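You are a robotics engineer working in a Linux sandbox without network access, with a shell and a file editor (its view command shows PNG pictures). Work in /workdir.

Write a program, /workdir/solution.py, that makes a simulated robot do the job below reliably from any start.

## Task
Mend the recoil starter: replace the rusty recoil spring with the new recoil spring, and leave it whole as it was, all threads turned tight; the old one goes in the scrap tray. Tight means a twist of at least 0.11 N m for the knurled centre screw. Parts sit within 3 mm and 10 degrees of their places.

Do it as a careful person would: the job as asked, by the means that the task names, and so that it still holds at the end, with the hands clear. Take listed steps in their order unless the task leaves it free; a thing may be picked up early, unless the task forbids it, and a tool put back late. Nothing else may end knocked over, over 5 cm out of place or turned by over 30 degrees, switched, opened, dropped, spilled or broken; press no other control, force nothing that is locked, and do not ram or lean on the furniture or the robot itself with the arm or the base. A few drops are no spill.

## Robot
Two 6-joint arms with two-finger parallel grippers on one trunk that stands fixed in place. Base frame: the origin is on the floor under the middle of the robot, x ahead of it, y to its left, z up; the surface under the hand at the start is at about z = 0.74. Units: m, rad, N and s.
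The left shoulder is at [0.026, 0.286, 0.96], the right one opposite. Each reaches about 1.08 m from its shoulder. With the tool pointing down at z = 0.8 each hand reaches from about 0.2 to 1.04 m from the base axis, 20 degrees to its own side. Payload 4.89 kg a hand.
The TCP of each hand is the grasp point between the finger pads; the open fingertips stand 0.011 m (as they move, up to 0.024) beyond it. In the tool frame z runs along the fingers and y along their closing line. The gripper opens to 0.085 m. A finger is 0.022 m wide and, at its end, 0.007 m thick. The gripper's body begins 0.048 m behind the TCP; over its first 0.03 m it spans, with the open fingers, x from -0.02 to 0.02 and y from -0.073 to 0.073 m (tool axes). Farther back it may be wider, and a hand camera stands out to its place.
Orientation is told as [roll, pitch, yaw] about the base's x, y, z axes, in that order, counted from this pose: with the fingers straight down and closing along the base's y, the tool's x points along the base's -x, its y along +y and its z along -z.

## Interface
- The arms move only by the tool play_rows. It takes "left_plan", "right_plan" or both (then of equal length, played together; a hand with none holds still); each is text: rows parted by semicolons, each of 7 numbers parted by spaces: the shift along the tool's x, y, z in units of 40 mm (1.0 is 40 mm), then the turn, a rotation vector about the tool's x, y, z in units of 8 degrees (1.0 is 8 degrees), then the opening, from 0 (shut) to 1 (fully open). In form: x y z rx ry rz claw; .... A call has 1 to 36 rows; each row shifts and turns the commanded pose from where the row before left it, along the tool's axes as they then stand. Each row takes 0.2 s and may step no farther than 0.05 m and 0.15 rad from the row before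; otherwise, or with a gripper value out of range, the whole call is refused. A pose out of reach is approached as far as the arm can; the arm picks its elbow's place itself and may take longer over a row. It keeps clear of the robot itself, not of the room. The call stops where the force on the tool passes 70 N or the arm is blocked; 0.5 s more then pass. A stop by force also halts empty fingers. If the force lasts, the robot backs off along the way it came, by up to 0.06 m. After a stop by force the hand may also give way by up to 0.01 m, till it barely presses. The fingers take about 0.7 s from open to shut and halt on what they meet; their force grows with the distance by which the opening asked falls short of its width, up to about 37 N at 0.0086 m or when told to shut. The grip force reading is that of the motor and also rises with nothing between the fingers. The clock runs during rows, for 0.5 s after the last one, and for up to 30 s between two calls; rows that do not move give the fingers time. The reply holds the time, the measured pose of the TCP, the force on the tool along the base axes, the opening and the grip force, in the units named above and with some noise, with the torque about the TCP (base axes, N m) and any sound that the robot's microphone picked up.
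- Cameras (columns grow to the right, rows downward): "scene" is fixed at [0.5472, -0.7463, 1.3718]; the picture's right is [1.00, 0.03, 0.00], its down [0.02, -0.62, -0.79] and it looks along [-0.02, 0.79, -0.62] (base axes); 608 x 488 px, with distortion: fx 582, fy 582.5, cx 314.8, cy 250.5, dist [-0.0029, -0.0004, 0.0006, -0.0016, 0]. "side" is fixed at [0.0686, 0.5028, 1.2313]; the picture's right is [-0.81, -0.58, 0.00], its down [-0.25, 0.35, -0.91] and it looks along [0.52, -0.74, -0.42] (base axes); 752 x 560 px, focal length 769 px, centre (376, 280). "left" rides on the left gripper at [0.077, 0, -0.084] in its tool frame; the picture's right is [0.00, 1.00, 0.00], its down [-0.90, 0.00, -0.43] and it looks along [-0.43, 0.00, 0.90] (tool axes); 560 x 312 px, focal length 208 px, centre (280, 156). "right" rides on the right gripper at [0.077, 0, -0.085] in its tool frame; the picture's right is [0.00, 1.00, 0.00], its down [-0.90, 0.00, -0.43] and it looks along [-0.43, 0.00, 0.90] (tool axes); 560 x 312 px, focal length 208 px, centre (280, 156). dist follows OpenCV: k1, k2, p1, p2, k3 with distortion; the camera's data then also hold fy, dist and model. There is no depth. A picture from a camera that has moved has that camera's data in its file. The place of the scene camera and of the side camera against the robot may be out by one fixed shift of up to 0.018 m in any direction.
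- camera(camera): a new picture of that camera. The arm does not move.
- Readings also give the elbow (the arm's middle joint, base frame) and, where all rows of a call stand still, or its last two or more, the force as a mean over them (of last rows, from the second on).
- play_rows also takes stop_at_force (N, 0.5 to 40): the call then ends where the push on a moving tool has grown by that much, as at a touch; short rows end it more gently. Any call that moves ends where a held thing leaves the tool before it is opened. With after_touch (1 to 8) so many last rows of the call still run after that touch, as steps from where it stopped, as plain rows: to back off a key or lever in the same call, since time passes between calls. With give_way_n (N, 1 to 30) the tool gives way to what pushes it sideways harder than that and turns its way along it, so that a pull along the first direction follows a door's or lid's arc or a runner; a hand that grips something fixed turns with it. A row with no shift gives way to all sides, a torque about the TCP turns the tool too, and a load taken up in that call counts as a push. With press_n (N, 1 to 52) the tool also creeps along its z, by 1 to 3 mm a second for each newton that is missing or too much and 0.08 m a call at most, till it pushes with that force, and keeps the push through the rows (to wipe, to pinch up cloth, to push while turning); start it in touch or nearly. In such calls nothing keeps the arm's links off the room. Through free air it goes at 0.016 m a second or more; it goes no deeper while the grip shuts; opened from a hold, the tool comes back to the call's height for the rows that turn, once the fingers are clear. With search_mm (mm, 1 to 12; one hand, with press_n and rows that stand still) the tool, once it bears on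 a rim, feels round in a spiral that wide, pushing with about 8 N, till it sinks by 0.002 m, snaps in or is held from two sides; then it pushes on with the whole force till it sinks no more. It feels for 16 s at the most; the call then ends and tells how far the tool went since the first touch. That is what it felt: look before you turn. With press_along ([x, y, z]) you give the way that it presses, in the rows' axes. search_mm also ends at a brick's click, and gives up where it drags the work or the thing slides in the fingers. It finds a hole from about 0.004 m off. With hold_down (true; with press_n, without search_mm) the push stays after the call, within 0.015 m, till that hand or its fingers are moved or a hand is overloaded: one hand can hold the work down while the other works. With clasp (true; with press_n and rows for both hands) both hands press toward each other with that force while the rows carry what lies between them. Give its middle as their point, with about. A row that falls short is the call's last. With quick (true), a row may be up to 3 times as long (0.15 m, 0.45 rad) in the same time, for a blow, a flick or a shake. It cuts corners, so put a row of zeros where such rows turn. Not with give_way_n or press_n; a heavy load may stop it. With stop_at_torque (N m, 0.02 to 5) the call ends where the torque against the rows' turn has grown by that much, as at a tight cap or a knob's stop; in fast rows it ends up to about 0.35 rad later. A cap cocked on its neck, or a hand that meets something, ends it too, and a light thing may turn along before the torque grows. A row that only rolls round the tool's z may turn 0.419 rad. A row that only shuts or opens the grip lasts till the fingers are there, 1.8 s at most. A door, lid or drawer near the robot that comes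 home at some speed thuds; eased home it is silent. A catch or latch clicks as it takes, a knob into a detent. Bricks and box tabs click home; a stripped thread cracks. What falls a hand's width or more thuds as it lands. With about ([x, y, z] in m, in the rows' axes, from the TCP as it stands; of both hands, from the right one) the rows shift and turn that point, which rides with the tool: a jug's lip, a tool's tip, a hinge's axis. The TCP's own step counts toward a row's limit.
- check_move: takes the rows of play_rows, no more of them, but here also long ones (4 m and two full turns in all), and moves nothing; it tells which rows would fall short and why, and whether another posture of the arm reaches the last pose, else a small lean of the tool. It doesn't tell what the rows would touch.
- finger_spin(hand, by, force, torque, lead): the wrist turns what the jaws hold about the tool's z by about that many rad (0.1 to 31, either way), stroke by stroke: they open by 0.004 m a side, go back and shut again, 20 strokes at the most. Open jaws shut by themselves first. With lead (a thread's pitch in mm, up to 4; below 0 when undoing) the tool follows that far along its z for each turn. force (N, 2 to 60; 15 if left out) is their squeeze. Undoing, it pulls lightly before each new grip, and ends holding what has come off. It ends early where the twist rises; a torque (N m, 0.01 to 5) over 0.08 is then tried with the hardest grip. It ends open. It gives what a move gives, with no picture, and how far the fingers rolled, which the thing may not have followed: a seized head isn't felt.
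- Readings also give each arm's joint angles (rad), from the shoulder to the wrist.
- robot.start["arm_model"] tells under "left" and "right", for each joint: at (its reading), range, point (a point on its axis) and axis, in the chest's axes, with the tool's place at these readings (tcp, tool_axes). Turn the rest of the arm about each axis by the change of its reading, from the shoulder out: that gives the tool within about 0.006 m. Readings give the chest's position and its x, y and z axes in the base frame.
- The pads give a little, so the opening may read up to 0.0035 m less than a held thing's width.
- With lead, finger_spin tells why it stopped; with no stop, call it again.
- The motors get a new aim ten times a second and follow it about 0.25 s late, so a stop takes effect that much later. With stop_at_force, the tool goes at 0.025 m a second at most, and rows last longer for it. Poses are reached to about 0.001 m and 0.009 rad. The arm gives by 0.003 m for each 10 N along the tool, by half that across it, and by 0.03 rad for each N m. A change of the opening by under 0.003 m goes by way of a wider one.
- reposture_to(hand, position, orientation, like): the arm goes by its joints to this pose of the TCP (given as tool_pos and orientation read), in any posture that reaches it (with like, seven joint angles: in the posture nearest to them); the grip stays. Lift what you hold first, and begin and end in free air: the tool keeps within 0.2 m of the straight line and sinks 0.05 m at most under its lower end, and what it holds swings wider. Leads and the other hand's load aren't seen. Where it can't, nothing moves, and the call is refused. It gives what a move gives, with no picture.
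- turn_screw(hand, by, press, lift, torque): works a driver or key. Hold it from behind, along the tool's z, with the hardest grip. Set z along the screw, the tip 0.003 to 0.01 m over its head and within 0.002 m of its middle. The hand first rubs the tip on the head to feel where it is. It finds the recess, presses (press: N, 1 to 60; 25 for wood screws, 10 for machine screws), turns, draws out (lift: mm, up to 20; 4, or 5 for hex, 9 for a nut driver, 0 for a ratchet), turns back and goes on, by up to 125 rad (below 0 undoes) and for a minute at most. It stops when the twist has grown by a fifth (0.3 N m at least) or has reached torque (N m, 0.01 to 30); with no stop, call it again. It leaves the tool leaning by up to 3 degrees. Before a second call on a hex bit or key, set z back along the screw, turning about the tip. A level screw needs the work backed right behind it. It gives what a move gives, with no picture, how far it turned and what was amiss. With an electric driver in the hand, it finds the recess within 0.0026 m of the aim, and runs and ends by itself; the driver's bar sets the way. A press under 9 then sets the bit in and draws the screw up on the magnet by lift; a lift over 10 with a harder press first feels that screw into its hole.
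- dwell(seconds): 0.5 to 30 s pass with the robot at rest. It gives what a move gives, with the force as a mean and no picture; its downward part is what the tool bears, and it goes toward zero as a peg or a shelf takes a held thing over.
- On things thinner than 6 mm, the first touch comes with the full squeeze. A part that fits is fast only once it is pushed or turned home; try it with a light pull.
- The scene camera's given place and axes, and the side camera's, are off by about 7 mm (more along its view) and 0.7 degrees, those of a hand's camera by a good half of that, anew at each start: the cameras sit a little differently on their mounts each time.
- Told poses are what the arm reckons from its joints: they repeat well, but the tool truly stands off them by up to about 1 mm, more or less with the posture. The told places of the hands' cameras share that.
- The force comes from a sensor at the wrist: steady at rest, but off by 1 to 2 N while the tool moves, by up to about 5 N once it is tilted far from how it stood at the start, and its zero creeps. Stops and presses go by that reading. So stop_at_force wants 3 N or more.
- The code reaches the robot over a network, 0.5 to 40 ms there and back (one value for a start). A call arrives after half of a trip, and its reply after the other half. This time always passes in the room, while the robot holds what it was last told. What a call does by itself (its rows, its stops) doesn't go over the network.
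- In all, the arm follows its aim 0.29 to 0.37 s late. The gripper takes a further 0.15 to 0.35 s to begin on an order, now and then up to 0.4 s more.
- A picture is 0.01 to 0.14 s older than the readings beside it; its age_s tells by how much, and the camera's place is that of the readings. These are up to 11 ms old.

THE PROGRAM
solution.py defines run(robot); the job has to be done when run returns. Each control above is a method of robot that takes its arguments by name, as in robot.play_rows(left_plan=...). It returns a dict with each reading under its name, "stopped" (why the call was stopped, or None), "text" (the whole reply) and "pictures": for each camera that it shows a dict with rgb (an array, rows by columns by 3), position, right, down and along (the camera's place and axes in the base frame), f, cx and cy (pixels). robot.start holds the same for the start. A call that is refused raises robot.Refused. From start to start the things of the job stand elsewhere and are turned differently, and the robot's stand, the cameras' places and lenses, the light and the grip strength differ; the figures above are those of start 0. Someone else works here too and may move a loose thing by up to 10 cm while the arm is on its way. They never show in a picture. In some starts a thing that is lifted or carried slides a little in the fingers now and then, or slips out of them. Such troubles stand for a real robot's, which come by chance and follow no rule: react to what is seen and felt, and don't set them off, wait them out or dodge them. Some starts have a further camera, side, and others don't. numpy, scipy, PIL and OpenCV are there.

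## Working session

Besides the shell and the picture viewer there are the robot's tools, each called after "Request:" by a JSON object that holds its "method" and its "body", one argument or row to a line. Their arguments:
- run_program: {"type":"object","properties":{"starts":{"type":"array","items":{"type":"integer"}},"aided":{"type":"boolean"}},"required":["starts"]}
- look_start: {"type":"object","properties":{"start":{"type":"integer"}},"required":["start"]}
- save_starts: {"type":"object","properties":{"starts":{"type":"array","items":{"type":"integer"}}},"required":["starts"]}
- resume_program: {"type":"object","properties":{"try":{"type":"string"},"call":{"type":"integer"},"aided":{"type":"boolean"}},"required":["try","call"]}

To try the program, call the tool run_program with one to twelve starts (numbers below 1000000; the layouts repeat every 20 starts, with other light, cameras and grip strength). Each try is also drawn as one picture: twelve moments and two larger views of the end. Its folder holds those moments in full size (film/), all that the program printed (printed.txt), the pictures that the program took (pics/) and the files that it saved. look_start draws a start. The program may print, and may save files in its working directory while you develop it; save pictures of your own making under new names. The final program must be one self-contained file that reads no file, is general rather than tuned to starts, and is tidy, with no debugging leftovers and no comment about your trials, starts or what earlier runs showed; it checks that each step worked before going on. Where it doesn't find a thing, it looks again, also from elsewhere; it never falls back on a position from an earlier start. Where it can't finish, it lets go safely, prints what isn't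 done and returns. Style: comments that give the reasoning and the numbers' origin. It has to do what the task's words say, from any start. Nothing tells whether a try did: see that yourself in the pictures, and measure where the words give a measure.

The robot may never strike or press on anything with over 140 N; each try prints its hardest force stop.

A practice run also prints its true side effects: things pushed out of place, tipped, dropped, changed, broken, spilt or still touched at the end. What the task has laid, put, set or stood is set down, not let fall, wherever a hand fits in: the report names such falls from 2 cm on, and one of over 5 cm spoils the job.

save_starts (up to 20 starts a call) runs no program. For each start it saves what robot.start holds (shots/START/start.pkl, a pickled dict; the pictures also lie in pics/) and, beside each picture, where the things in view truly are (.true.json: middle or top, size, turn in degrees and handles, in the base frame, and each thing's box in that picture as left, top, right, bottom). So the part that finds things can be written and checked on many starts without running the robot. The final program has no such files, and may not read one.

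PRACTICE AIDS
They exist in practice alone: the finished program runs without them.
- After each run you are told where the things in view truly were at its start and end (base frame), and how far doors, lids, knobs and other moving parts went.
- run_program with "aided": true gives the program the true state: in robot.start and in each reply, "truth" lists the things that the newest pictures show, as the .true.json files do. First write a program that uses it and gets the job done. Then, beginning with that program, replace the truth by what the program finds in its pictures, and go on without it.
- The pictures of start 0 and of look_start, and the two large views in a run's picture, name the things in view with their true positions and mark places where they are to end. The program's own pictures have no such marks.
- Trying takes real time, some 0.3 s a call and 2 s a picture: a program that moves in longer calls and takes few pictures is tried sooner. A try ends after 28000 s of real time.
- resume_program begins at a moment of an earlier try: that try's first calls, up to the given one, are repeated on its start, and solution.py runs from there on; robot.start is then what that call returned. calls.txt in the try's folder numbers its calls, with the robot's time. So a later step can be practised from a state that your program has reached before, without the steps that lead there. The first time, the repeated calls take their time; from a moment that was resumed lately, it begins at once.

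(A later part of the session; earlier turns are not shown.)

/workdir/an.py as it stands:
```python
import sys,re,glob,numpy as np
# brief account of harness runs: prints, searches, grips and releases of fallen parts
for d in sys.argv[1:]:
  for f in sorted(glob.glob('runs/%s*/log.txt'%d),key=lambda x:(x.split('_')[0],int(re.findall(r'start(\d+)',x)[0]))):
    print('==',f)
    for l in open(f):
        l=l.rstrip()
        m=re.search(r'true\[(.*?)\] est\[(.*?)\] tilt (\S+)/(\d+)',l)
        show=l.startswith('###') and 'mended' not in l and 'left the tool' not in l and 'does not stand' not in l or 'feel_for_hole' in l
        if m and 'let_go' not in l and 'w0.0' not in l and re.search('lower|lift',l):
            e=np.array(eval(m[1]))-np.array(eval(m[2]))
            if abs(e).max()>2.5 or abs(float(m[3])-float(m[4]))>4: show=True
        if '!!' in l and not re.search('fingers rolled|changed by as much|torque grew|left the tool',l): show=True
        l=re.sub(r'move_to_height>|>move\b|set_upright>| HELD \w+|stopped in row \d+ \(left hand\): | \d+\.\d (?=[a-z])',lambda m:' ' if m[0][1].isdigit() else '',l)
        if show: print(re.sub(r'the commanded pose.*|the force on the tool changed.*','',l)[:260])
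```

```bash
cd /workdir && python3 an.py 032 | cut -c1-200
```

```text
== runs/032_start3/log.txt
### DROP call 57 z871 centre screw into_stand carry 3/9: [-408.0, -318.0] z58 tilt 90 yaw 7.0
 58  into_stand>insert>carry p[551.5, 42.1, 871.2] o[-0.0, -0.0, 0.0] w0.0 F[-0.6, -0.1, 0.0] true[402.3, -186.1, 813.7] est[0.3, 0.0, 25.9] tilt 90/0 !! heard: thud
### FALLEN 73 centre screw views 3 like 0.52 err [417.1, 321.4, 719.4] slant [-91.0, 116.0] true [-408.0, -318.0] z58 tilt 90
### FALLEN 79 centre screw views 3 like 0.00
### FALLEN 83 centre screw views 1 like 0.00
### FALLEN 85 centre screw views 2 like 0.00
### FALLEN 87 centre screw views 3 like 0.00
### FALLEN 89 centre screw views 4 like 0.66 err [815.2, -202.4, 718.5] slant [137.0, 139.0] true [-408.0, -318.0] z58 tilt 90
 90  hunt>look_down>travel p[591.0, -210.3, 1118.4] o[-0.0, -0.01, -0.87] w85.1 F[-0.6, -1.2, -0.4] !! left hand out of reach, approached as far as the arm can: row 7 (row 7: joint 3 at its end (1 is 
### FALLEN 96 centre screw views 3 like 0.00
 97  hunt>leads>views_from_high>travel>move p[656.5, -225.2, 999.8] o[-0.01, 0.0, 1.57] w85.1 F[0.4, -0.4, -0.8] !! left hand out of reach, approached as far as the arm can: row 5 (row 5: joint 3 at i
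### FALLEN 99 centre screw views 5 like 0.44 err [778.4, 416.7, 722.4] slant [-53.0, 85.0] true [-408.0, -318.0] z58 tilt 90
### FALLEN 106 centre screw views 3 like 0.36 err [680.3, 267.0, 740.0] slant [7.0, 40.0] true [-408.0, -318.0] z58 tilt 90
### FALLEN 112 centre screw views 3 like 0.29 err [723.4, 270.5, 699.7] slant [-171.0, 137.0] true [-408.0, -318.0] z58 tilt 90
### FALLEN 115 centre screw views 6 like 0.00
### FALLEN 117 centre screw views 7 like 0.00
### Trying again: the centre screw is nowhere to be seen.
### FALLEN 125 centre screw views 3 like 0.55 err [416.9, 322.1, 718.2] slant [-87.0, 125.0] true [-408.0, -318.0] z58 tilt 90
### FALLEN 131 centre screw views 3 like 0.00
### FALLEN 135 centre screw views 1 like 0.00
### FALLEN 137 centre screw views 2 like 0.00
### FALLEN 139 centre screw views 3 like 0.00
### FALLEN 141 centre screw views 4 like 0.68 err [820.8, -211.4, 709.0] slant [145.0, 140.0] true [-408.0, -318.0] z58 tilt 90
142  hunt>look_down>travel p[589.9, -211.7, 1118.9] o[0.0, -0.01, -0.87] w85.1 F[0.1, -0.9, -0.7] !! left hand out of reach, approached as far as the arm can: row 7 (row 7: joint 3 at its end (1 is at
### FALLEN 148 centre screw views 3 like 0.00
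149  hunt>leads>views_from_high>travel>move p[653.8, -228.1, 995.3] o[-0.0, 0.0, 1.56] w85.1 F[1.1, -0.8, -0.7] !! left hand out of reach, approached as far as the arm can: row 5 (row 5: joint 3 at it
### FALLEN 151 centre screw views 5 like 0.65 err [828.8, -231.4, 699.6] slant [-175.0, 133.0] true [-408.0, -318.0] z58 tilt 90
152  hunt>look_down>travel p[636.8, -167.6, 1118.5] o[-0.0, -0.0, -1.39] w85.1 F[0.0, 0.0, -0.5] !! left hand out of reach, approached as far as the arm can: row 18 (row 18: joint 3 at its end (1 is a
### FALLEN 158 centre screw views 3 like 0.00
159  hunt>leads>views_from_high>travel>move p[649.4, -232.0, 999.7] o[-0.0, 0.0, 1.57] w85.1 F[-0.4, -0.2, -0.4] !! left hand out of reach, approached as far as the arm can: row 5 (row 5: joint 3 at i
### FALLEN 161 centre screw views 6 like 0.67 err [820.9, -210.9, 710.1] slant [142.0, 143.0] true [-408.0, -318.0] z58 tilt 90
162  hunt>look_down>travel p[561.1, -233.6, 1118.5] o[0.0, -0.0, -1.09] w85.1 F[-0.5, 0.1, 0.5] !! left hand out of reach, approached as far as the arm can: row 9 (row 9: joint 3 at its end (1 is at t
### FALLEN 168 centre screw views 3 like 0.00
169  hunt>leads>views_from_high>travel>move p[653.9, -227.4, 999.5] o[-0.0, 0.0, 1.57] w85.1 F[0.1, -1.0, -0.4] !! left hand out of reach, approached as far as the arm can: row 5 (row 5: joint 3 at it
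### FALLEN 171 centre screw views 7 like 0.64 err [829.3, -217.9, 702.3] slant [150.0, 143.0] true [-408.0, -318.0] z58 tilt 90
172  hunt>look_down>travel p[630.2, -173.9, 1119.3] o[0.0, -0.0, -1.2] w85.1 F[0.1, 0.0, -0.5] !! left hand out of reach, approached as far as the arm can: row 4 (row 4: joint 3 at its end (1 is at th
### FALLEN 178 centre screw views 3 like 0.00
### Trying again: the centre screw is nowhere to be seen.
### FALLEN 185 centre screw views 3 like 0.57 err [414.9, 320.4, 723.8] slant [-87.0, 132.0] true [-408.0, -318.0] z58 tilt 90
### FALLEN 191 centre screw views 3 like 0.00
### FALLEN 195 centre screw views 1 like 0.00
### FALLEN 197 centre screw views 2 like 0.00
### FALLEN 199 centre screw views 3 like 0.00
### FALLEN 201 centre screw views 4 like 0.67 err [821.9, -219.0, 706.5] slant [142.0, 139.0] true [-408.0, -318.0] z58 tilt 90
202  hunt>look_down>travel p[587.9, -212.5, 1118.6] o[0.0, -0.0, -0.86] w85.1 F[-0.3, -0.3, -0.4] !! left hand out of reach, approached as far as the arm can: row 7 (row 7: joint 3 at its end (1 is at
### FALLEN 208 centre screw views 3 like 0.00
209  hunt>leads>views_from_high>travel>move p[650.7, -228.5, 1004.0] o[-0.0, 0.0, 1.57] w85.1 F[0.2, 0.1, 0.1] !! left hand out of reach, approached as far as the arm can: row 5 (row 5: joint 3 at its
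### FALLEN 211 centre screw views 5 like 0.66 err [824.2, -219.6, 705.0] slant [157.0, 143.0] true [-408.0, -318.0] z58 tilt 90
212  hunt>look_down>travel p[640.6, -164.4, 1120.7] o[0.01, -0.0, -1.39] w85.1 F[-0.2, 0.4, -0.4] !! left hand out of reach, approached as far as the arm can: row 18 (row 18: joint 3 at its end (1 is 
### FALLEN 218 centre screw views 3 like 0.00
219  hunt>leads>views_from_high>travel>move p[650.7, -229.6, 999.4] o[-0.0, 0.0, 1.57] w85.1 F[-0.6, -0.8, -1.0] !! left hand out of reach, approached as far as the arm can: row 5 (row 5: joint 3 at i
### FALLEN 221 centre screw views 6 like 0.66 err [823.7, -216.2, 706.6] slant [141.0, 142.0] true [-408.0, -318.0] z58 tilt 90
222  hunt>look_down>travel p[560.7, -234.6, 1119.6] o[0.0, -0.0, -1.09] w85.1 F[0.1, -0.2, 0.2] !! left hand out of reach, approached as far as the arm can: row 9 (row 9: joint 3 at its end (1 is at t
### FALLEN 228 centre screw views 3 like 0.00
229  hunt>leads>views_from_high>travel>move p[652.4, -228.7, 999.9] o[-0.0, 0.0, 1.57] w85.1 F[-0.7, -0.3, -0.4] !! left hand out of reach, approached as far as the arm can: row 5 (row 5: joint 3 at i
### FALLEN 231 centre screw views 7 like 0.65 err [825.9, -219.0, 704.1] slant [156.0, 142.0] true [-408.0, -318.0] z58 tilt 90
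232  hunt>look_down>travel p[630.1, -174.1, 1119.0] o[0.0, -0.0, -1.21] w85.1 F[-0.6, 0.7, -0.8] !! left hand out of reach, approached as far as the arm can: row 4 (row 4: joint 3 at its end (1 is at 
### FALLEN 238 centre screw views 3 like 0.00
### Trying again: the centre screw is nowhere to be seen.
### FALLEN 245 centre screw views 3 like 0.45 err [411.4, 311.3, 730.5] slant [-75.0, 119.0] true [-408.0, -318.0] z58 tilt 90
### FALLEN 251 centre screw views 3 like 0.20 err [399.6, 161.9, 692.5] slant [-46.0, 51.0] true [-408.0, -318.0] z58 tilt 90
### FALLEN 255 centre screw views 1 like 0.00
### FALLEN 257 centre screw views 2 like 0.00
### FALLEN 259 centre screw views 3 like 0.00
### FALLEN 261 centre screw views 4 like 0.68 err [819.4, -217.0, 709.1] slant [139.0, 139.0] true [-408.0, -318.0] z58 tilt 90
262  hunt>look_down>travel p[587.0, -211.8, 1118.9] o[-0.0, -0.0, -0.86] w85.1 F[-0.3, -0.1, -0.2] !! left hand out of reach, approached as far as the arm can: row 7 (row 7: joint 3 at its end (1 is a
### FALLEN 268 centre screw views 3 like 0.00
269  hunt>leads>views_from_high>travel>move p[652.4, -228.4, 1000.3] o[-0.0, 0.0, 1.57] w85.1 F[0.0, 0.1, -1.6] !! left hand out of reach, approached as far as the arm can: row 5 (row 5: joint 3 at it
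### FALLEN 271 centre screw views 5 like 0.68 err [829.4, -228.1, 699.6] slant [172.0, 142.0] true [-408.0, -318.0] z58 tilt 90
272  hunt>look_down>travel p[638.2, -166.5, 1118.5] o[0.0, -0.0, -1.39] w85.1 F[0.3, 0.3, -1.2] !! left hand out of reach, approached as far as the arm can: row 18 (row 18: joint 3 at its end (1 is at
### FALLEN 278 centre screw views 3 like 0.00
279  hunt>leads>views_from_high>travel>move p[650.0, -231.7, 999.8] o[-0.0, 0.0, 1.57] w85.1 F[-0.2, -0.1, -0.8] !! left hand out of reach, approached as far as the arm can: row 5 (row 5: joint 3 at i
### FALLEN 281 centre screw views 6 like 0.64 err [812.8, -206.5, 717.4] slant [143.0, 141.0] true [-408.0, -318.0] z58 tilt 90
282  hunt>look_down>travel p[563.0, -233.3, 1119.6] o[0.0, -0.01, -1.09] w85.1 F[-0.5, -0.3, -0.9] !! left hand out of reach, approached as far as the arm can: row 9 (row 9: joint 3 at its end (1 is a
### FALLEN 288 centre screw views 3 like 0.00
289  hunt>leads>views_from_high>travel>move p[655.2, -225.8, 1004.1] o[-0.01, 0.0, 1.57] w85.1 F[0.4, -0.1, -0.9] !! left hand out of reach, approached as far as the arm can: row 5 (row 5: joint 3 at 
### FALLEN 291 centre screw views 7 like 0.00
### Trying again: the centre screw is nowhere to be seen.
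### FALLEN 299 centre screw views 3 like 0.55 err [415.5, 322.9, 720.4] slant [-78.0, 130.0] true [-408.0, -318.0] z58 tilt 90
### FALLEN 305 centre screw views 3 like 0.00
### FALLEN 309 centre screw views 1 like 0.00
### FALLEN 311 centre screw views 2 like 0.00
### FALLEN 313 centre screw views 3 like 0.00
### FALLEN 315 centre screw views 4 like 0.67 err [822.2, -209.0, 709.5] slant [140.0, 140.0] true [-408.0, -318.0] z58 tilt 90
316  hunt>look_down>travel p[589.8, -211.6, 1119.1] o[0.0, -0.01, -0.87] w85.1 F[-0.2, -0.2, -0.2] !! left hand out of reach, approached as far as the arm can: row 7 (row 7: joint 3 at its end (1 is a
### FALLEN 322 centre screw views 3 like 0.00
323  hunt>leads>views_from_high>travel>move p[653.6, -226.2, 1004.1] o[-0.0, 0.0, 1.57] w85.1 F[0.0, 0.9, -0.5] !! left hand out of reach, approached as far as the arm can: row 5 (row 5: joint 3 at it
### FALLEN 325 centre screw views 5 like 0.65 err [823.2, -215.5, 707.0] slant [132.0, 144.0] true [-408.0, -318.0] z58 tilt 90
326  hunt>look_down>travel p[640.4, -164.0, 1118.7] o[0.0, -0.0, -1.39] w85.1 F[-0.7, 1.3, -0.8] !! left hand out of reach, approached as far as the arm can: row 18 (row 18: joint 3 at its end (1 is a
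### FALLEN 332 centre screw views 3 like 0.00
333  hunt>leads>views_from_high>travel>move p[652.4, -228.2, 1000.8] o[-0.0, 0.0, 1.57] w85.1 F[-0.4, 0.0, -0.3] !! left hand out of reach, approached as far as the arm can: row 5 (row 5: joint 3 at i
### FALLEN 335 centre screw views 6 like 0.67 err [827.1, -227.0, 701.4] slant [157.0, 143.0] true [-408.0, -318.0] z58 tilt 90
336  hunt>look_down>travel p[558.6, -235.9, 1118.8] o[-0.0, -0.01, -1.09] w85.1 F[-0.5, -0.4, -1.4] !! left hand out of reach, approached as far as the arm can: row 9 (row 9: joint 3 at its end (1 is 
### FALLEN 342 centre screw views 3 like 0.00
343  hunt>leads>views_from_high>travel>move p[649.1, -231.0, 999.9] o[-0.0, 0.0, 1.57] w85.1 F[0.2, 0.2, -1.2] !! left hand out of reach, approached as far as the arm can: row 5 (row 5: joint 3 at its
### FALLEN 345 centre screw views 7 like 0.62 err [853.4, -197.1, 699.7] slant [127.0, 140.0] true [-408.0, -318.0] z58 tilt 90
346  hunt>look_down>travel p[632.3, -171.7, 1119.8] o[0.01, 0.0, -1.2] w85.1 F[0.2, 0.3, -0.7] !! left hand out of reach, approached as far as the arm can: row 4 (row 4: joint 3 at its end (1 is at th
### FALLEN 352 centre screw views 3 like 0.00
### Trying again: the centre screw is nowhere to be seen.
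### FALLEN 359 centre screw views 3 like 0.56 err [415.9, 321.5, 720.2] slant [-90.0, 128.0] true [-408.0, -318.0] z58 tilt 90
### FALLEN 365 centre screw views 3 like 0.00
### FALLEN 369 centre screw views 1 like 0.00
### FALLEN 371 centre screw views 2 like 0.00
### FALLEN 373 centre screw views 3 like 0.00
### FALLEN 375 centre screw views 4 like 0.66 err [821.6, -207.1, 711.2] slant [137.0, 140.0] true [-408.0, -318.0] z58 tilt 90
376  hunt>look_down>travel p[589.2, -210.9, 1120.2] o[-0.0, -0.0, -0.87] w85.1 F[-0.3, -0.5, -1.5] !! left hand out of reach, approached as far as the arm can: row 7 (row 7: joint 3 at its end (1 is a
### FALLEN 382 centre screw views 3 like 0.00
383  hunt>leads>views_from_high>travel>move p[654.9, -226.0, 1001.3] o[-0.0, 0.0, 1.57] w85.1 F[0.8, 0.0, -0.8] !! left hand out of reach, approached as far as the arm can: row 5 (row 5: joint 3 at it
### FALLEN 385 centre screw views 5 like 0.62 err [834.0, -204.1, 704.7] slant [145.0, 142.0] true [-408.0, -318.0] z58 tilt 90
386  hunt>look_down>travel p[642.5, -162.5, 1120.3] o[0.01, -0.0, -1.39] w85.1 F[-0.5, 0.4, 0.0] !! left hand out of reach, approached as far as the arm can: row 18 (row 18: joint 3 at its end (1 is a
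### FALLEN 392 centre screw views 3 like 0.00
393  hunt>leads>views_from_high>travel>move p[654.3, -227.7, 997.5] o[-0.0, 0.0, 1.56] w85.1 F[0.6, 0.8, -0.2] !! left hand out of reach, approached as far as the arm can: row 5 (row 5: joint 3 at its
### FALLEN 395 centre screw views 6 like 0.65 err [827.8, -218.0, 703.2] slant [149.0, 144.0] true [-408.0, -318.0] z58 tilt 90
396  hunt>look_down>travel p[560.5, -234.9, 1119.7] o[-0.0, -0.01, -1.09] w85.1 F[-0.1, 0.2, -0.7] !! left hand out of reach, approached as far as the arm can: row 9 (row 9: joint 3 at its end (1 is a
### FALLEN 402 centre screw views 3 like 0.00
403  hunt>leads>views_from_high>travel>move p[651.5, -228.7, 1000.7] o[-0.01, 0.0, 1.57] w85.1 F[0.5, 0.6, -1.1] !! left hand out of reach, approached as far as the arm can: row 5 (row 5: joint 3 at i
### FALLEN 405 centre screw views 7 like 0.65 err [828.5, -216.4, 702.2] slant [140.0, 141.0] true [-408.0, -318.0] z58 tilt 90
406  hunt>look_down>travel p[630.6, -174.5, 1118.4] o[0.0, -0.0, -1.2] w85.1 F[0.4, 0.0, -1.0] !! left hand out of reach, approached as far as the arm can: row 4 (row 4: joint 3 at its end (1 is at th
### FALLEN 412 centre screw views 3 like 0.00
### Trying again: the centre screw is nowhere to be seen.
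### FALLEN 419 centre screw views 3 like 0.54 err [415.8, 320.4, 721.0] slant [-93.0, 119.0] true [-408.0, -318.0] z58 tilt 90
### FALLEN 425 centre screw views 3 like 0.00
### FALLEN 429 centre screw views 1 like 0.00
### FALLEN 431 centre screw views 2 like 0.00
### FALLEN 433 centre screw views 3 like 0.00
### FALLEN 435 centre screw views 4 like 0.66 err [818.9, -214.1, 708.9] slant [141.0, 140.0] true [-408.0, -318.0] z58 tilt 90
436 hunt>look_down>travel p[589.8, -211.8, 1119.4] o[0.0, -0.0, -0.87] w85.1 F[-0.5, 0.3, -0.9] !! left hand out of reach, approached as far as the arm can: row 7 (row 7: joint 3 at its end (1 is at t
### FALLEN 442 centre screw views 3 like 0.00
443 hunt>leads>views_from_high>travel>move p[652.6, -227.5, 1002.0] o[-0.0, 0.0, 1.57] w85.1 F[0.8, -0.4, -1.3] !! left hand out of reach, approached as far as the arm can: row 5 (row 5: joint 3 at it
### FALLEN 445 centre screw views 5 like 0.64 err [821.6, -209.7, 710.4] slant [139.0, 140.0] true [-408.0, -318.0] z58 tilt 90
446 hunt>look_down>travel p[642.3, -163.1, 1117.2] o[-0.0, -0.0, -1.39] w85.1 F[0.5, 0.2, 0.1] !! left hand out of reach, approached as far as the arm can: row 18 (row 18: joint 3 at its end (1 is at 
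### FALLEN 452 centre screw views 3 like 0.00
453 hunt>leads>views_from_high>travel>move p[655.5, -227.4, 998.0] o[-0.01, 0.0, 1.56] w85.1 F[0.7, -0.1, -1.7] !! left hand out of reach, approached as far as the arm can: row 5 (row 5: joint 3 at it
### FALLEN 455 centre screw views 6 like 0.66 err [823.5, -222.4, 705.1] slant [134.0, 145.0] true [-408.0, -318.0] z58 tilt 90
456 hunt>look_down>travel p[559.4, -235.5, 1118.9] o[-0.0, -0.0, -1.09] w85.1 F[0.9, 0.4, -0.6] !! left hand out of reach, approached as far as the arm can: row 9 (row 9: joint 3 at its end (1 is at t
### FALLEN 462 centre screw views 3 like 0.00
463 hunt>leads>views_from_high>travel>move p[650.9, -229.8, 1000.2] o[-0.0, 0.0, 1.57] w85.1 F[0.3, 0.6, -1.3] !! left hand out of reach, approached as far as the arm can: row 5 (row 5: joint 3 at its
### FALLEN 465 centre screw views 7 like 0.65 err [818.4, -214.2, 710.0] slant [136.0, 140.0] true [-408.0, -318.0] z58 tilt 90
466 hunt>look_down>travel p[631.3, -172.6, 1119.9] o[0.0, -0.0, -1.21] w85.1 F[-0.2, 0.3, -1.0] !! left hand out of reach, approached as far as the arm can: row 4 (row 4: joint 3 at its end (1 is at t
### FALLEN 472 centre screw views 3 like 0.00
### Trying again: the centre screw is nowhere to be seen.
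### FALLEN 479 centre screw views 3 like 0.56 err [415.8, 321.2, 721.6] slant [-87.0, 131.0] true [-408.0, -318.0] z58 tilt 90
### FALLEN 485 centre screw views 3 like 0.00
### FALLEN 489 centre screw views 1 like 0.00
### FALLEN 491 centre screw views 2 like 0.00
### FALLEN 493 centre screw views 3 like 0.00
### FALLEN 495 centre screw views 4 like 0.66 err [822.3, -206.2, 711.5] slant [138.0, 139.0] true [-408.0, -318.0] z58 tilt 90
496 hunt>look_down>travel p[589.8, -210.8, 1120.0] o[-0.0, -0.0, -0.87] w85.1 F[-0.1, -0.5, -0.8] !! left hand out of reach, approached as far as the arm can: row 7 (row 7: joint 3 at its end (1 is at
### FALLEN 502 centre screw views 3 like 0.00
503 hunt>leads>views_from_high>travel>move p[654.4, -225.8, 1003.4] o[-0.01, 0.0, 1.57] w85.1 F[0.6, 0.7, -1.6] !! left hand out of reach, approached as far as the arm can: row 5 (row 5: joint 3 at it
### FALLEN 505 centre screw views 5 like 0.66 err [825.3, -230.1, 702.5] slant [156.0, 143.0] true [-408.0, -318.0] z58 tilt 90
506 hunt>look_down>travel p[637.8, -167.6, 1118.3] o[0.01, 0.0, -1.39] w85.1 F[0.0, -0.3, -1.8] !! left hand out of reach, approached as far as the arm can: row 18 (row 18: joint 3 at its end (1 is at
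### FALLEN 512 centre screw views 3 like 0.00
513 hunt>leads>views_from_high>travel>move p[649.1, -231.5, 1000.0] o[-0.0, 0.0, 1.57] w85.1 F[-0.8, 0.3, -1.2] !! left hand out of reach, approached as far as the arm can: row 5 (row 5: joint 3 at it
### FALLEN 515 centre screw views 6 like 0.66 err [826.8, -224.9, 702.6] slant [150.0, 145.0] true [-408.0, -318.0] z58 tilt 90
516 hunt>look_down>travel p[559.0, -235.5, 1119.5] o[-0.0, -0.01, -1.09] w85.1 F[0.3, -0.4, -1.3] !! left hand out of reach, approached as far as the arm can: row 9 (row 9: joint 3 at its end (1 is at
### FALLEN 522 centre screw views 3 like 0.00
523 hunt>leads>views_from_high>travel>move p[650.2, -229.3, 1004.5] o[-0.0, 0.0, 1.57] w85.1 F[-0.2, -0.8, -1.0] !! left hand out of reach, approached as far as the arm can: row 5 (row 5: joint 3 at i
### FALLEN 525 centre screw views 7 like 0.67 err [821.2, -220.7, 707.1] slant [158.0, 143.0] true [-408.0, -318.0] z58 tilt 90
526 hunt>look_down>travel p[630.8, -174.5, 1118.4] o[-0.0, -0.0, -1.2] w85.1 F[0.7, -0.5, -1.6] !! left hand out of reach, approached as far as the arm can: row 4 (row 4: joint 3 at its end (1 is at t
### FALLEN 532 centre screw views 3 like 0.00
### Trying again: the centre screw is nowhere to be seen.
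### FALLEN 539 centre screw views 3 like 0.56 err [414.7, 321.2, 724.5] slant [-80.0, 134.0] true [-408.0, -318.0] z58 tilt 90
### FALLEN 545 centre screw views 3 like 0.00
### FALLEN 549 centre screw views 1 like 0.00
### FALLEN 551 centre screw views 2 like 0.00
### FALLEN 553 centre screw views 3 like 0.00
### FALLEN 556 centre screw views 4 like 0.67 err [843.2, -203.5, 699.6] slant [133.0, 139.0] true [-408.0, -318.0] z58 tilt 90
557 hunt>look_down>travel p[591.2, -211.5, 1118.5] o[-0.0, -0.01, -0.88] w85.1 F[-0.2, -0.2, -0.7] !! left hand out of reach, approached as far as the arm can: row 7 (row 7: joint 3 at its end (1 is a
### FALLEN 563 centre screw views 3 like 0.00
564 hunt>leads>views_from_high>travel>move p[654.5, -226.9, 1000.0] o[-0.0, 0.0, 1.57] w85.1 F[-0.4, 0.1, -1.2] !! left hand out of reach, approached as far as the arm can: row 5 (row 5: joint 3 at it
### FALLEN 566 centre screw views 5 like 0.67 err [825.3, -223.5, 703.2] slant [155.0, 144.0] true [-408.0, -318.0] z58 tilt 90
567 hunt>look_down>travel p[639.5, -165.2, 1118.8] o[0.0, -0.0, -1.39] w85.1 F[0.2, 0.1, -0.7] !! left hand out of reach, approached as far as the arm can: row 18 (row 18: joint 3 at its end (1 is at 
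### FALLEN 573 centre screw views 3 like 0.00
574 hunt>leads>views_from_high>travel>move p[650.8, -230.0, 999.7] o[-0.0, 0.0, 1.57] w85.1 F[0.2, 0.2, -1.0] !! left hand out of reach, approached as far as the arm can: row 5 (row 5: joint 3 at its 
### FALLEN 576 centre screw views 6 like 0.65 err [827.7, -219.0, 702.3] slant [150.0, 143.0] true [-408.0, -318.0] z58 tilt 90
577 hunt>look_down>travel p[559.7, -234.9, 1119.5] o[0.0, -0.01, -1.09] w85.1 F[-1.0, 0.1, -0.8] !! left hand out of reach, approached as far as the arm can: row 9 (row 9: joint 3 at its end (1 is at 
### FALLEN 583 centre screw views 3 like 0.00
584 hunt>leads>views_from_high>travel>move p[651.3, -228.6, 1004.0] o[-0.0, 0.0, 1.57] w85.1 F[-0.1, -0.2, -1.2] !! left hand out of reach, approached as far as the arm can: row 5 (row 5: joint 3 at i
### FALLEN 586 centre screw views 7 like 0.65 err [829.1, -226.8, 699.6] slant [156.0, 143.0] true [-408.0, -318.0] z58 tilt 90
587 hunt>look_down>travel p[630.0, -175.9, 1119.8] o[0.0, -0.01, -1.22] w85.1 F[0.3, 0.7, 0.1] !! left hand out of reach, approached as far as the arm can: row 4 (row 4: joint 3 at its end (1 is at th
### FALLEN 593 centre screw views 3 like 0.00
### Trying again: the centre screw is nowhere to be seen.
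### Stopped: the centre screw could not be put in its place. Not done: put the screw in its stand; take the cam plate off; take the reel off; put the rusty spring in the scrap tray; fit the new spring
== runs/032_start14/log.txt
### DROP call 58 z870 centre screw into_stand carry 5/9: [-78.0, -175.0] z750 tilt 51 yaw 78.0
### FALLEN 74 centre screw views 3 like 0.81 err [-0.6, 0.2, 1.1] slant [-38.0, 64.0] true [-78.0, -175.0] z750 tilt 51
### FALLEN 80 centre screw views 3 like 0.79 err [-1.1, 0.3, 1.1] slant [-36.0, 63.0] true [-78.0, -175.0] z750 tilt 51
 86  turn_over>take_fallen>travel p[468.5, -136.9, 1119.2] o[0.07, 0.48, -0.5] w38.0 F[2.4, 2.7, 1.3] !! left hand out of reach, approached as far as the arm can: row 9 (row 9: joint 3 at its end (1 i
 92  turn_over>insert>carry>lift>move p[497.9, -167.4, 864.4] o[0.0, 0.61, -0.64] w23.6 F[2.7, 2.7, 0.9] true[4.6, 0.5, 30.0] est[6.3, 0.1, 29.9] tilt 51/63
 95  turn_over>insert>lower>move p[541.3, -145.3, 803.1] o[-0.0, -0.48, 0.0] w23.6 F[-1.4, -1.9, 0.2] true[5.0, 0.4, 30.3] est[6.3, 0.1, 29.9] tilt 12/0 !! 
 96  turn_over>insert>feel_for_hole p[543.3, -144.0, 791.2] o[-0.02, -0.48, 0.02] w23.2 F[-1.1, -1.3, 0.6] true[6.7, 0.4, 29.5] est[6.3, 0.1, 29.9] tilt 2/1 !! the left tool went since the first touch
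### DROP call 134 z862 cam plate onto_bench carry 2/10: [-12.0, 55.0] z788 tilt 0 yaw -90.0
### FALLEN 150 cam plate views 3 like 0.63 err [54.3, -90.8, -18.6] slant [131.0, 138.0] true [-12.0, 55.0] z788 tilt 0
### FALLEN 156 cam plate views 3 like 0.63 err [-0.6, -2.0, -8.2] slant [99.0, 170.0] true [-12.0, 55.0] z788 tilt 0
### FALLEN 162 cam plate views 3 like 0.61 err [-18.6, -73.3, -21.0] slant [34.0, 66.0] true [-12.0, 55.0] z788 tilt 0
### FALLEN 166 cam plate views 1 like 0.00
### FALLEN 168 cam plate views 2 like 0.64 err [4.1, -2.5, -17.2] slant [-61.0, 167.0] true [-12.0, 55.0] z788 tilt 0
### FALLEN 175 cam plate views 3 like 0.71 err [-0.4, -0.2, -8.5] slant [-72.0, 178.0] true [-12.0, 55.0] z788 tilt 0
### Trying again: the fingers met something on their way down to the cam plate.
### FALLEN 193 cam plate views 3 like 0.70 err [-0.2, -0.3, -8.6] slant [-46.0, 178.0] true [-12.0, 55.0] z788 tilt 0
199  turn_over>carry>lift>move p[547.7, 75.8, 865.4] o[0.0, -0.0, 1.57] w25.9 F[0.1, 0.9, -1.3] p true[-0.2, -0.3, 14.4] est[0.3, -0.3, 22.8] tilt 0/180
201  turn_over>lower_onto>lower>move p[405.4, 299.9, 766.3] o[0.0, -0.0, 0.0] w25.9 F[0.4, 1.1, 1.0] p true[-0.6, 0.1, 14.3] est[0.3, -0.3, 22.8] tilt 0/180 !! 
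### FALLEN 211 cam plate views 3 like 0.94 err [-0.1, -0.2, 0.8] slant [-63.0, 2.0] true [-154.0, 280.0] z746 tilt 0
### DROP call 258 z856 rusty spring into_tray carry 8/16: [-102.0, -137.0] z747 tilt 0 yaw -97.0
### DROP call 297 z858 new spring onto_post carry 3/9: [-112.0, 17.0] z747 tilt 0 yaw 7.0
### Trying again: the cam plate is no longer where it was.
### DROP call 366 z862 cam plate onto_post carry 0/8: [32.0, 120.0] z746 tilt 0 yaw 175.0
### DROP call 408 z871 centre screw screw_home carry 0/9: [-15.0, -100.0] z752 tilt 90 yaw 173.0
### FALLEN 424 centre screw views 3 like 0.77 err [0.1, 1.2, 0.0] slant [84.0, 83.0] true [-15.0, -100.0] z752 tilt 90
### FALLEN 448 centre screw views 3 like 0.72 err [0.2, -1.2, -0.0] slant [-89.0, 87.0] true [-181.0, 65.0] z752 tilt 90
== runs/032_start17/log.txt
### DROP call 62 z871 centre screw into_stand carry 1/9: [-3.0, -142.0] z767 tilt 141 yaw -72.0
### FALLEN 78 centre screw views 3 like 0.79 err [0.1, -0.2, -0.5] slant [-102.0, 147.0] true [-3.0, -142.0] z767 tilt 141
### FALLEN 84 centre screw views 3 like 0.78 err [-0.3, -0.5, -0.7] slant [-104.0, 149.0] true [-3.0, -142.0] z767 tilt 141
 95  turn_over>carry>lift>move p[506.4, -24.9, 863.0] o[0.0, 0.0, -1.82] w24.0 F[0.4, 0.0, -0.6] true[3.7, 0.8, 12.1] est[3.3, -0.1, 12.8] tilt 140/149
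### FALLEN 107 centre screw views 3 like 0.64 err [-0.5, 0.5, 0.6] slant [-57.0, 177.0] true [-178.0, 146.0] z753 tilt 180
117  turn_over>lower_onto>lower>move p[329.1, 289.9, 794.6] o[-0.0, -0.52, -1.56] w24.0 F[1.3, -0.3, 1.1] true[-1.1, -0.1, 19.9] est[-0.5, 0.2, 19.4] tilt 85/85 !! left hand out of reach, approached a
### FALLEN 127 centre screw views 3 like 0.81 err [-0.6, 0.3, 0.9] slant [-50.0, 60.0] true [-175.0, 177.0] z750 tilt 51
135  turn_over>insert>carry>lift>move p[348.3, 281.6, 864.7] o[-0.01, 0.61, -0.88] w24.0 F[-1.9, 1.3, -0.7] true[5.2, 0.4, 30.8] est[5.8, -0.6, 30.3] tilt 51/61
140  turn_over>insert>lower>move p[492.1, -44.0, 803.8] o[0.0, -0.44, -0.01] w24.0 F[-0.1, -1.4, 1.0] true[4.7, 0.0, 30.7] est[5.8, -0.6, 30.3] tilt 9/0 !! 
141  turn_over>insert>feel_for_hole p[490.5, -44.8, 793.1] o[-0.0, -0.44, -0.0] w24.0 F[0.2, -0.5, 1.6] true[5.0, -0.1, 30.9] est[5.8, -0.6, 30.3] tilt 7/1 !! the left tool went since the first touch:
142  turn_over>insert>lower>move p[490.6, -44.8, 793.0] o[-0.0, -0.44, -0.0] w24.0 F[1.6, -0.3, 1.1] true[5.0, -0.1, 30.7] est[5.8, -0.6, 30.3] tilt 6/1 !! 
### DROP call 179 z862 cam plate onto_bench carry 4/10: [-37.0, 106.0] z750 tilt 9 yaw -89.0
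### Trying again: the cam plate is no longer where it was.
### Trying again: the cam plate is no longer where it was.
### FALLEN 205 cam plate views 3 like 0.93 err [0.3, -0.8, -0.1] slant [70.0, 8.0] true [-37.0, 106.0] z750 tilt 9
### Trying again: the cam plate is no longer where it was.
### FALLEN 220 cam plate views 3 like 0.92 err [0.6, -1.3, -0.2] slant [61.0, 8.0] true [-37.0, 106.0] z750 tilt 9
233  turn_over>carry>lift>move p[472.7, 224.3, 862.9] o[0.0, 0.0, -1.57] w25.9 F[0.9, -0.3, -0.8] p true[1.6, 0.2, 28.9] est[-0.3, 0.2, 29.7] tilt 9/0
### DROP call 288 z857 rusty spring into_tray carry 10/16: [-29.0, -217.0] z751 tilt 11 yaw -90.0
307  into_tray>lift>move p[480.5, -91.1, 858.3] o[-0.0, 0.0, 1.31] w50.5 F[1.0, 0.1, -0.9] true[5.1, 0.2, 20.8] est[-0.5, 0.1, 25.9] tilt 11/0
310  into_tray>lower_onto>lower>move p[469.7, -186.4, 768.7] o[-0.0, 0.0, 0.0] w50.5 F[0.6, -0.1, 0.4] true[4.6, -0.5, 21.2] est[-0.5, 0.1, 25.9] tilt 9/0 !! 
### DROP call 330 z858 new spring onto_post carry 2/12: [-151.0, -65.0] z747 tilt 0 yaw -79.0
### DROP call 390 z862 cam plate onto_post carry 3/11: [-52.0, 131.0] z746 tilt 0 yaw -87.0
### Trying again: the cam plate is no longer where it was.
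### FALLEN 414 cam plate views 3 like 0.93 err [-0.3, 0.5, 0.4] slant [156.0, 1.0] true [-102.0, 170.0] z746 tilt 0
### FALLEN 420 cam plate views 3 like 0.91 err [0.3, 0.4, 1.1] slant [-3.0, 2.0] true [-102.0, 170.0] z746 tilt 0
### DROP call 451 z870 centre screw screw_home carry 2/9: [-27.0, -105.0] z752 tilt 90 yaw 169.0
### FALLEN 467 centre screw views 3 like 0.77 err [-0.2, 0.8, -0.1] slant [74.0, 89.0] true [-27.0, -105.0] z752 tilt 90
### FALLEN 473 centre screw views 3 like 0.76 err [-0.2, 1.6, -0.0] slant [79.0, 84.0] true [-27.0, -105.0] z752 tilt 90
### FALLEN 498 centre screw views 3 like 0.65 err [-0.8, -0.3, 0.0] slant [-92.0, 90.0] true [-172.0, -0.0] z752 tilt 90
510 screw_home>turn_over>insert>feel_for_hole p[486.8, -44.8, 791.5] o[-0.0, -0.45, 0.02] w23.2 F[0.7, -0.4, 0.8] true[1.8, -0.3, 31.9] est[2.5, -0.1, 31.3] tilt 3/1 !! the left tool went since the fi
```

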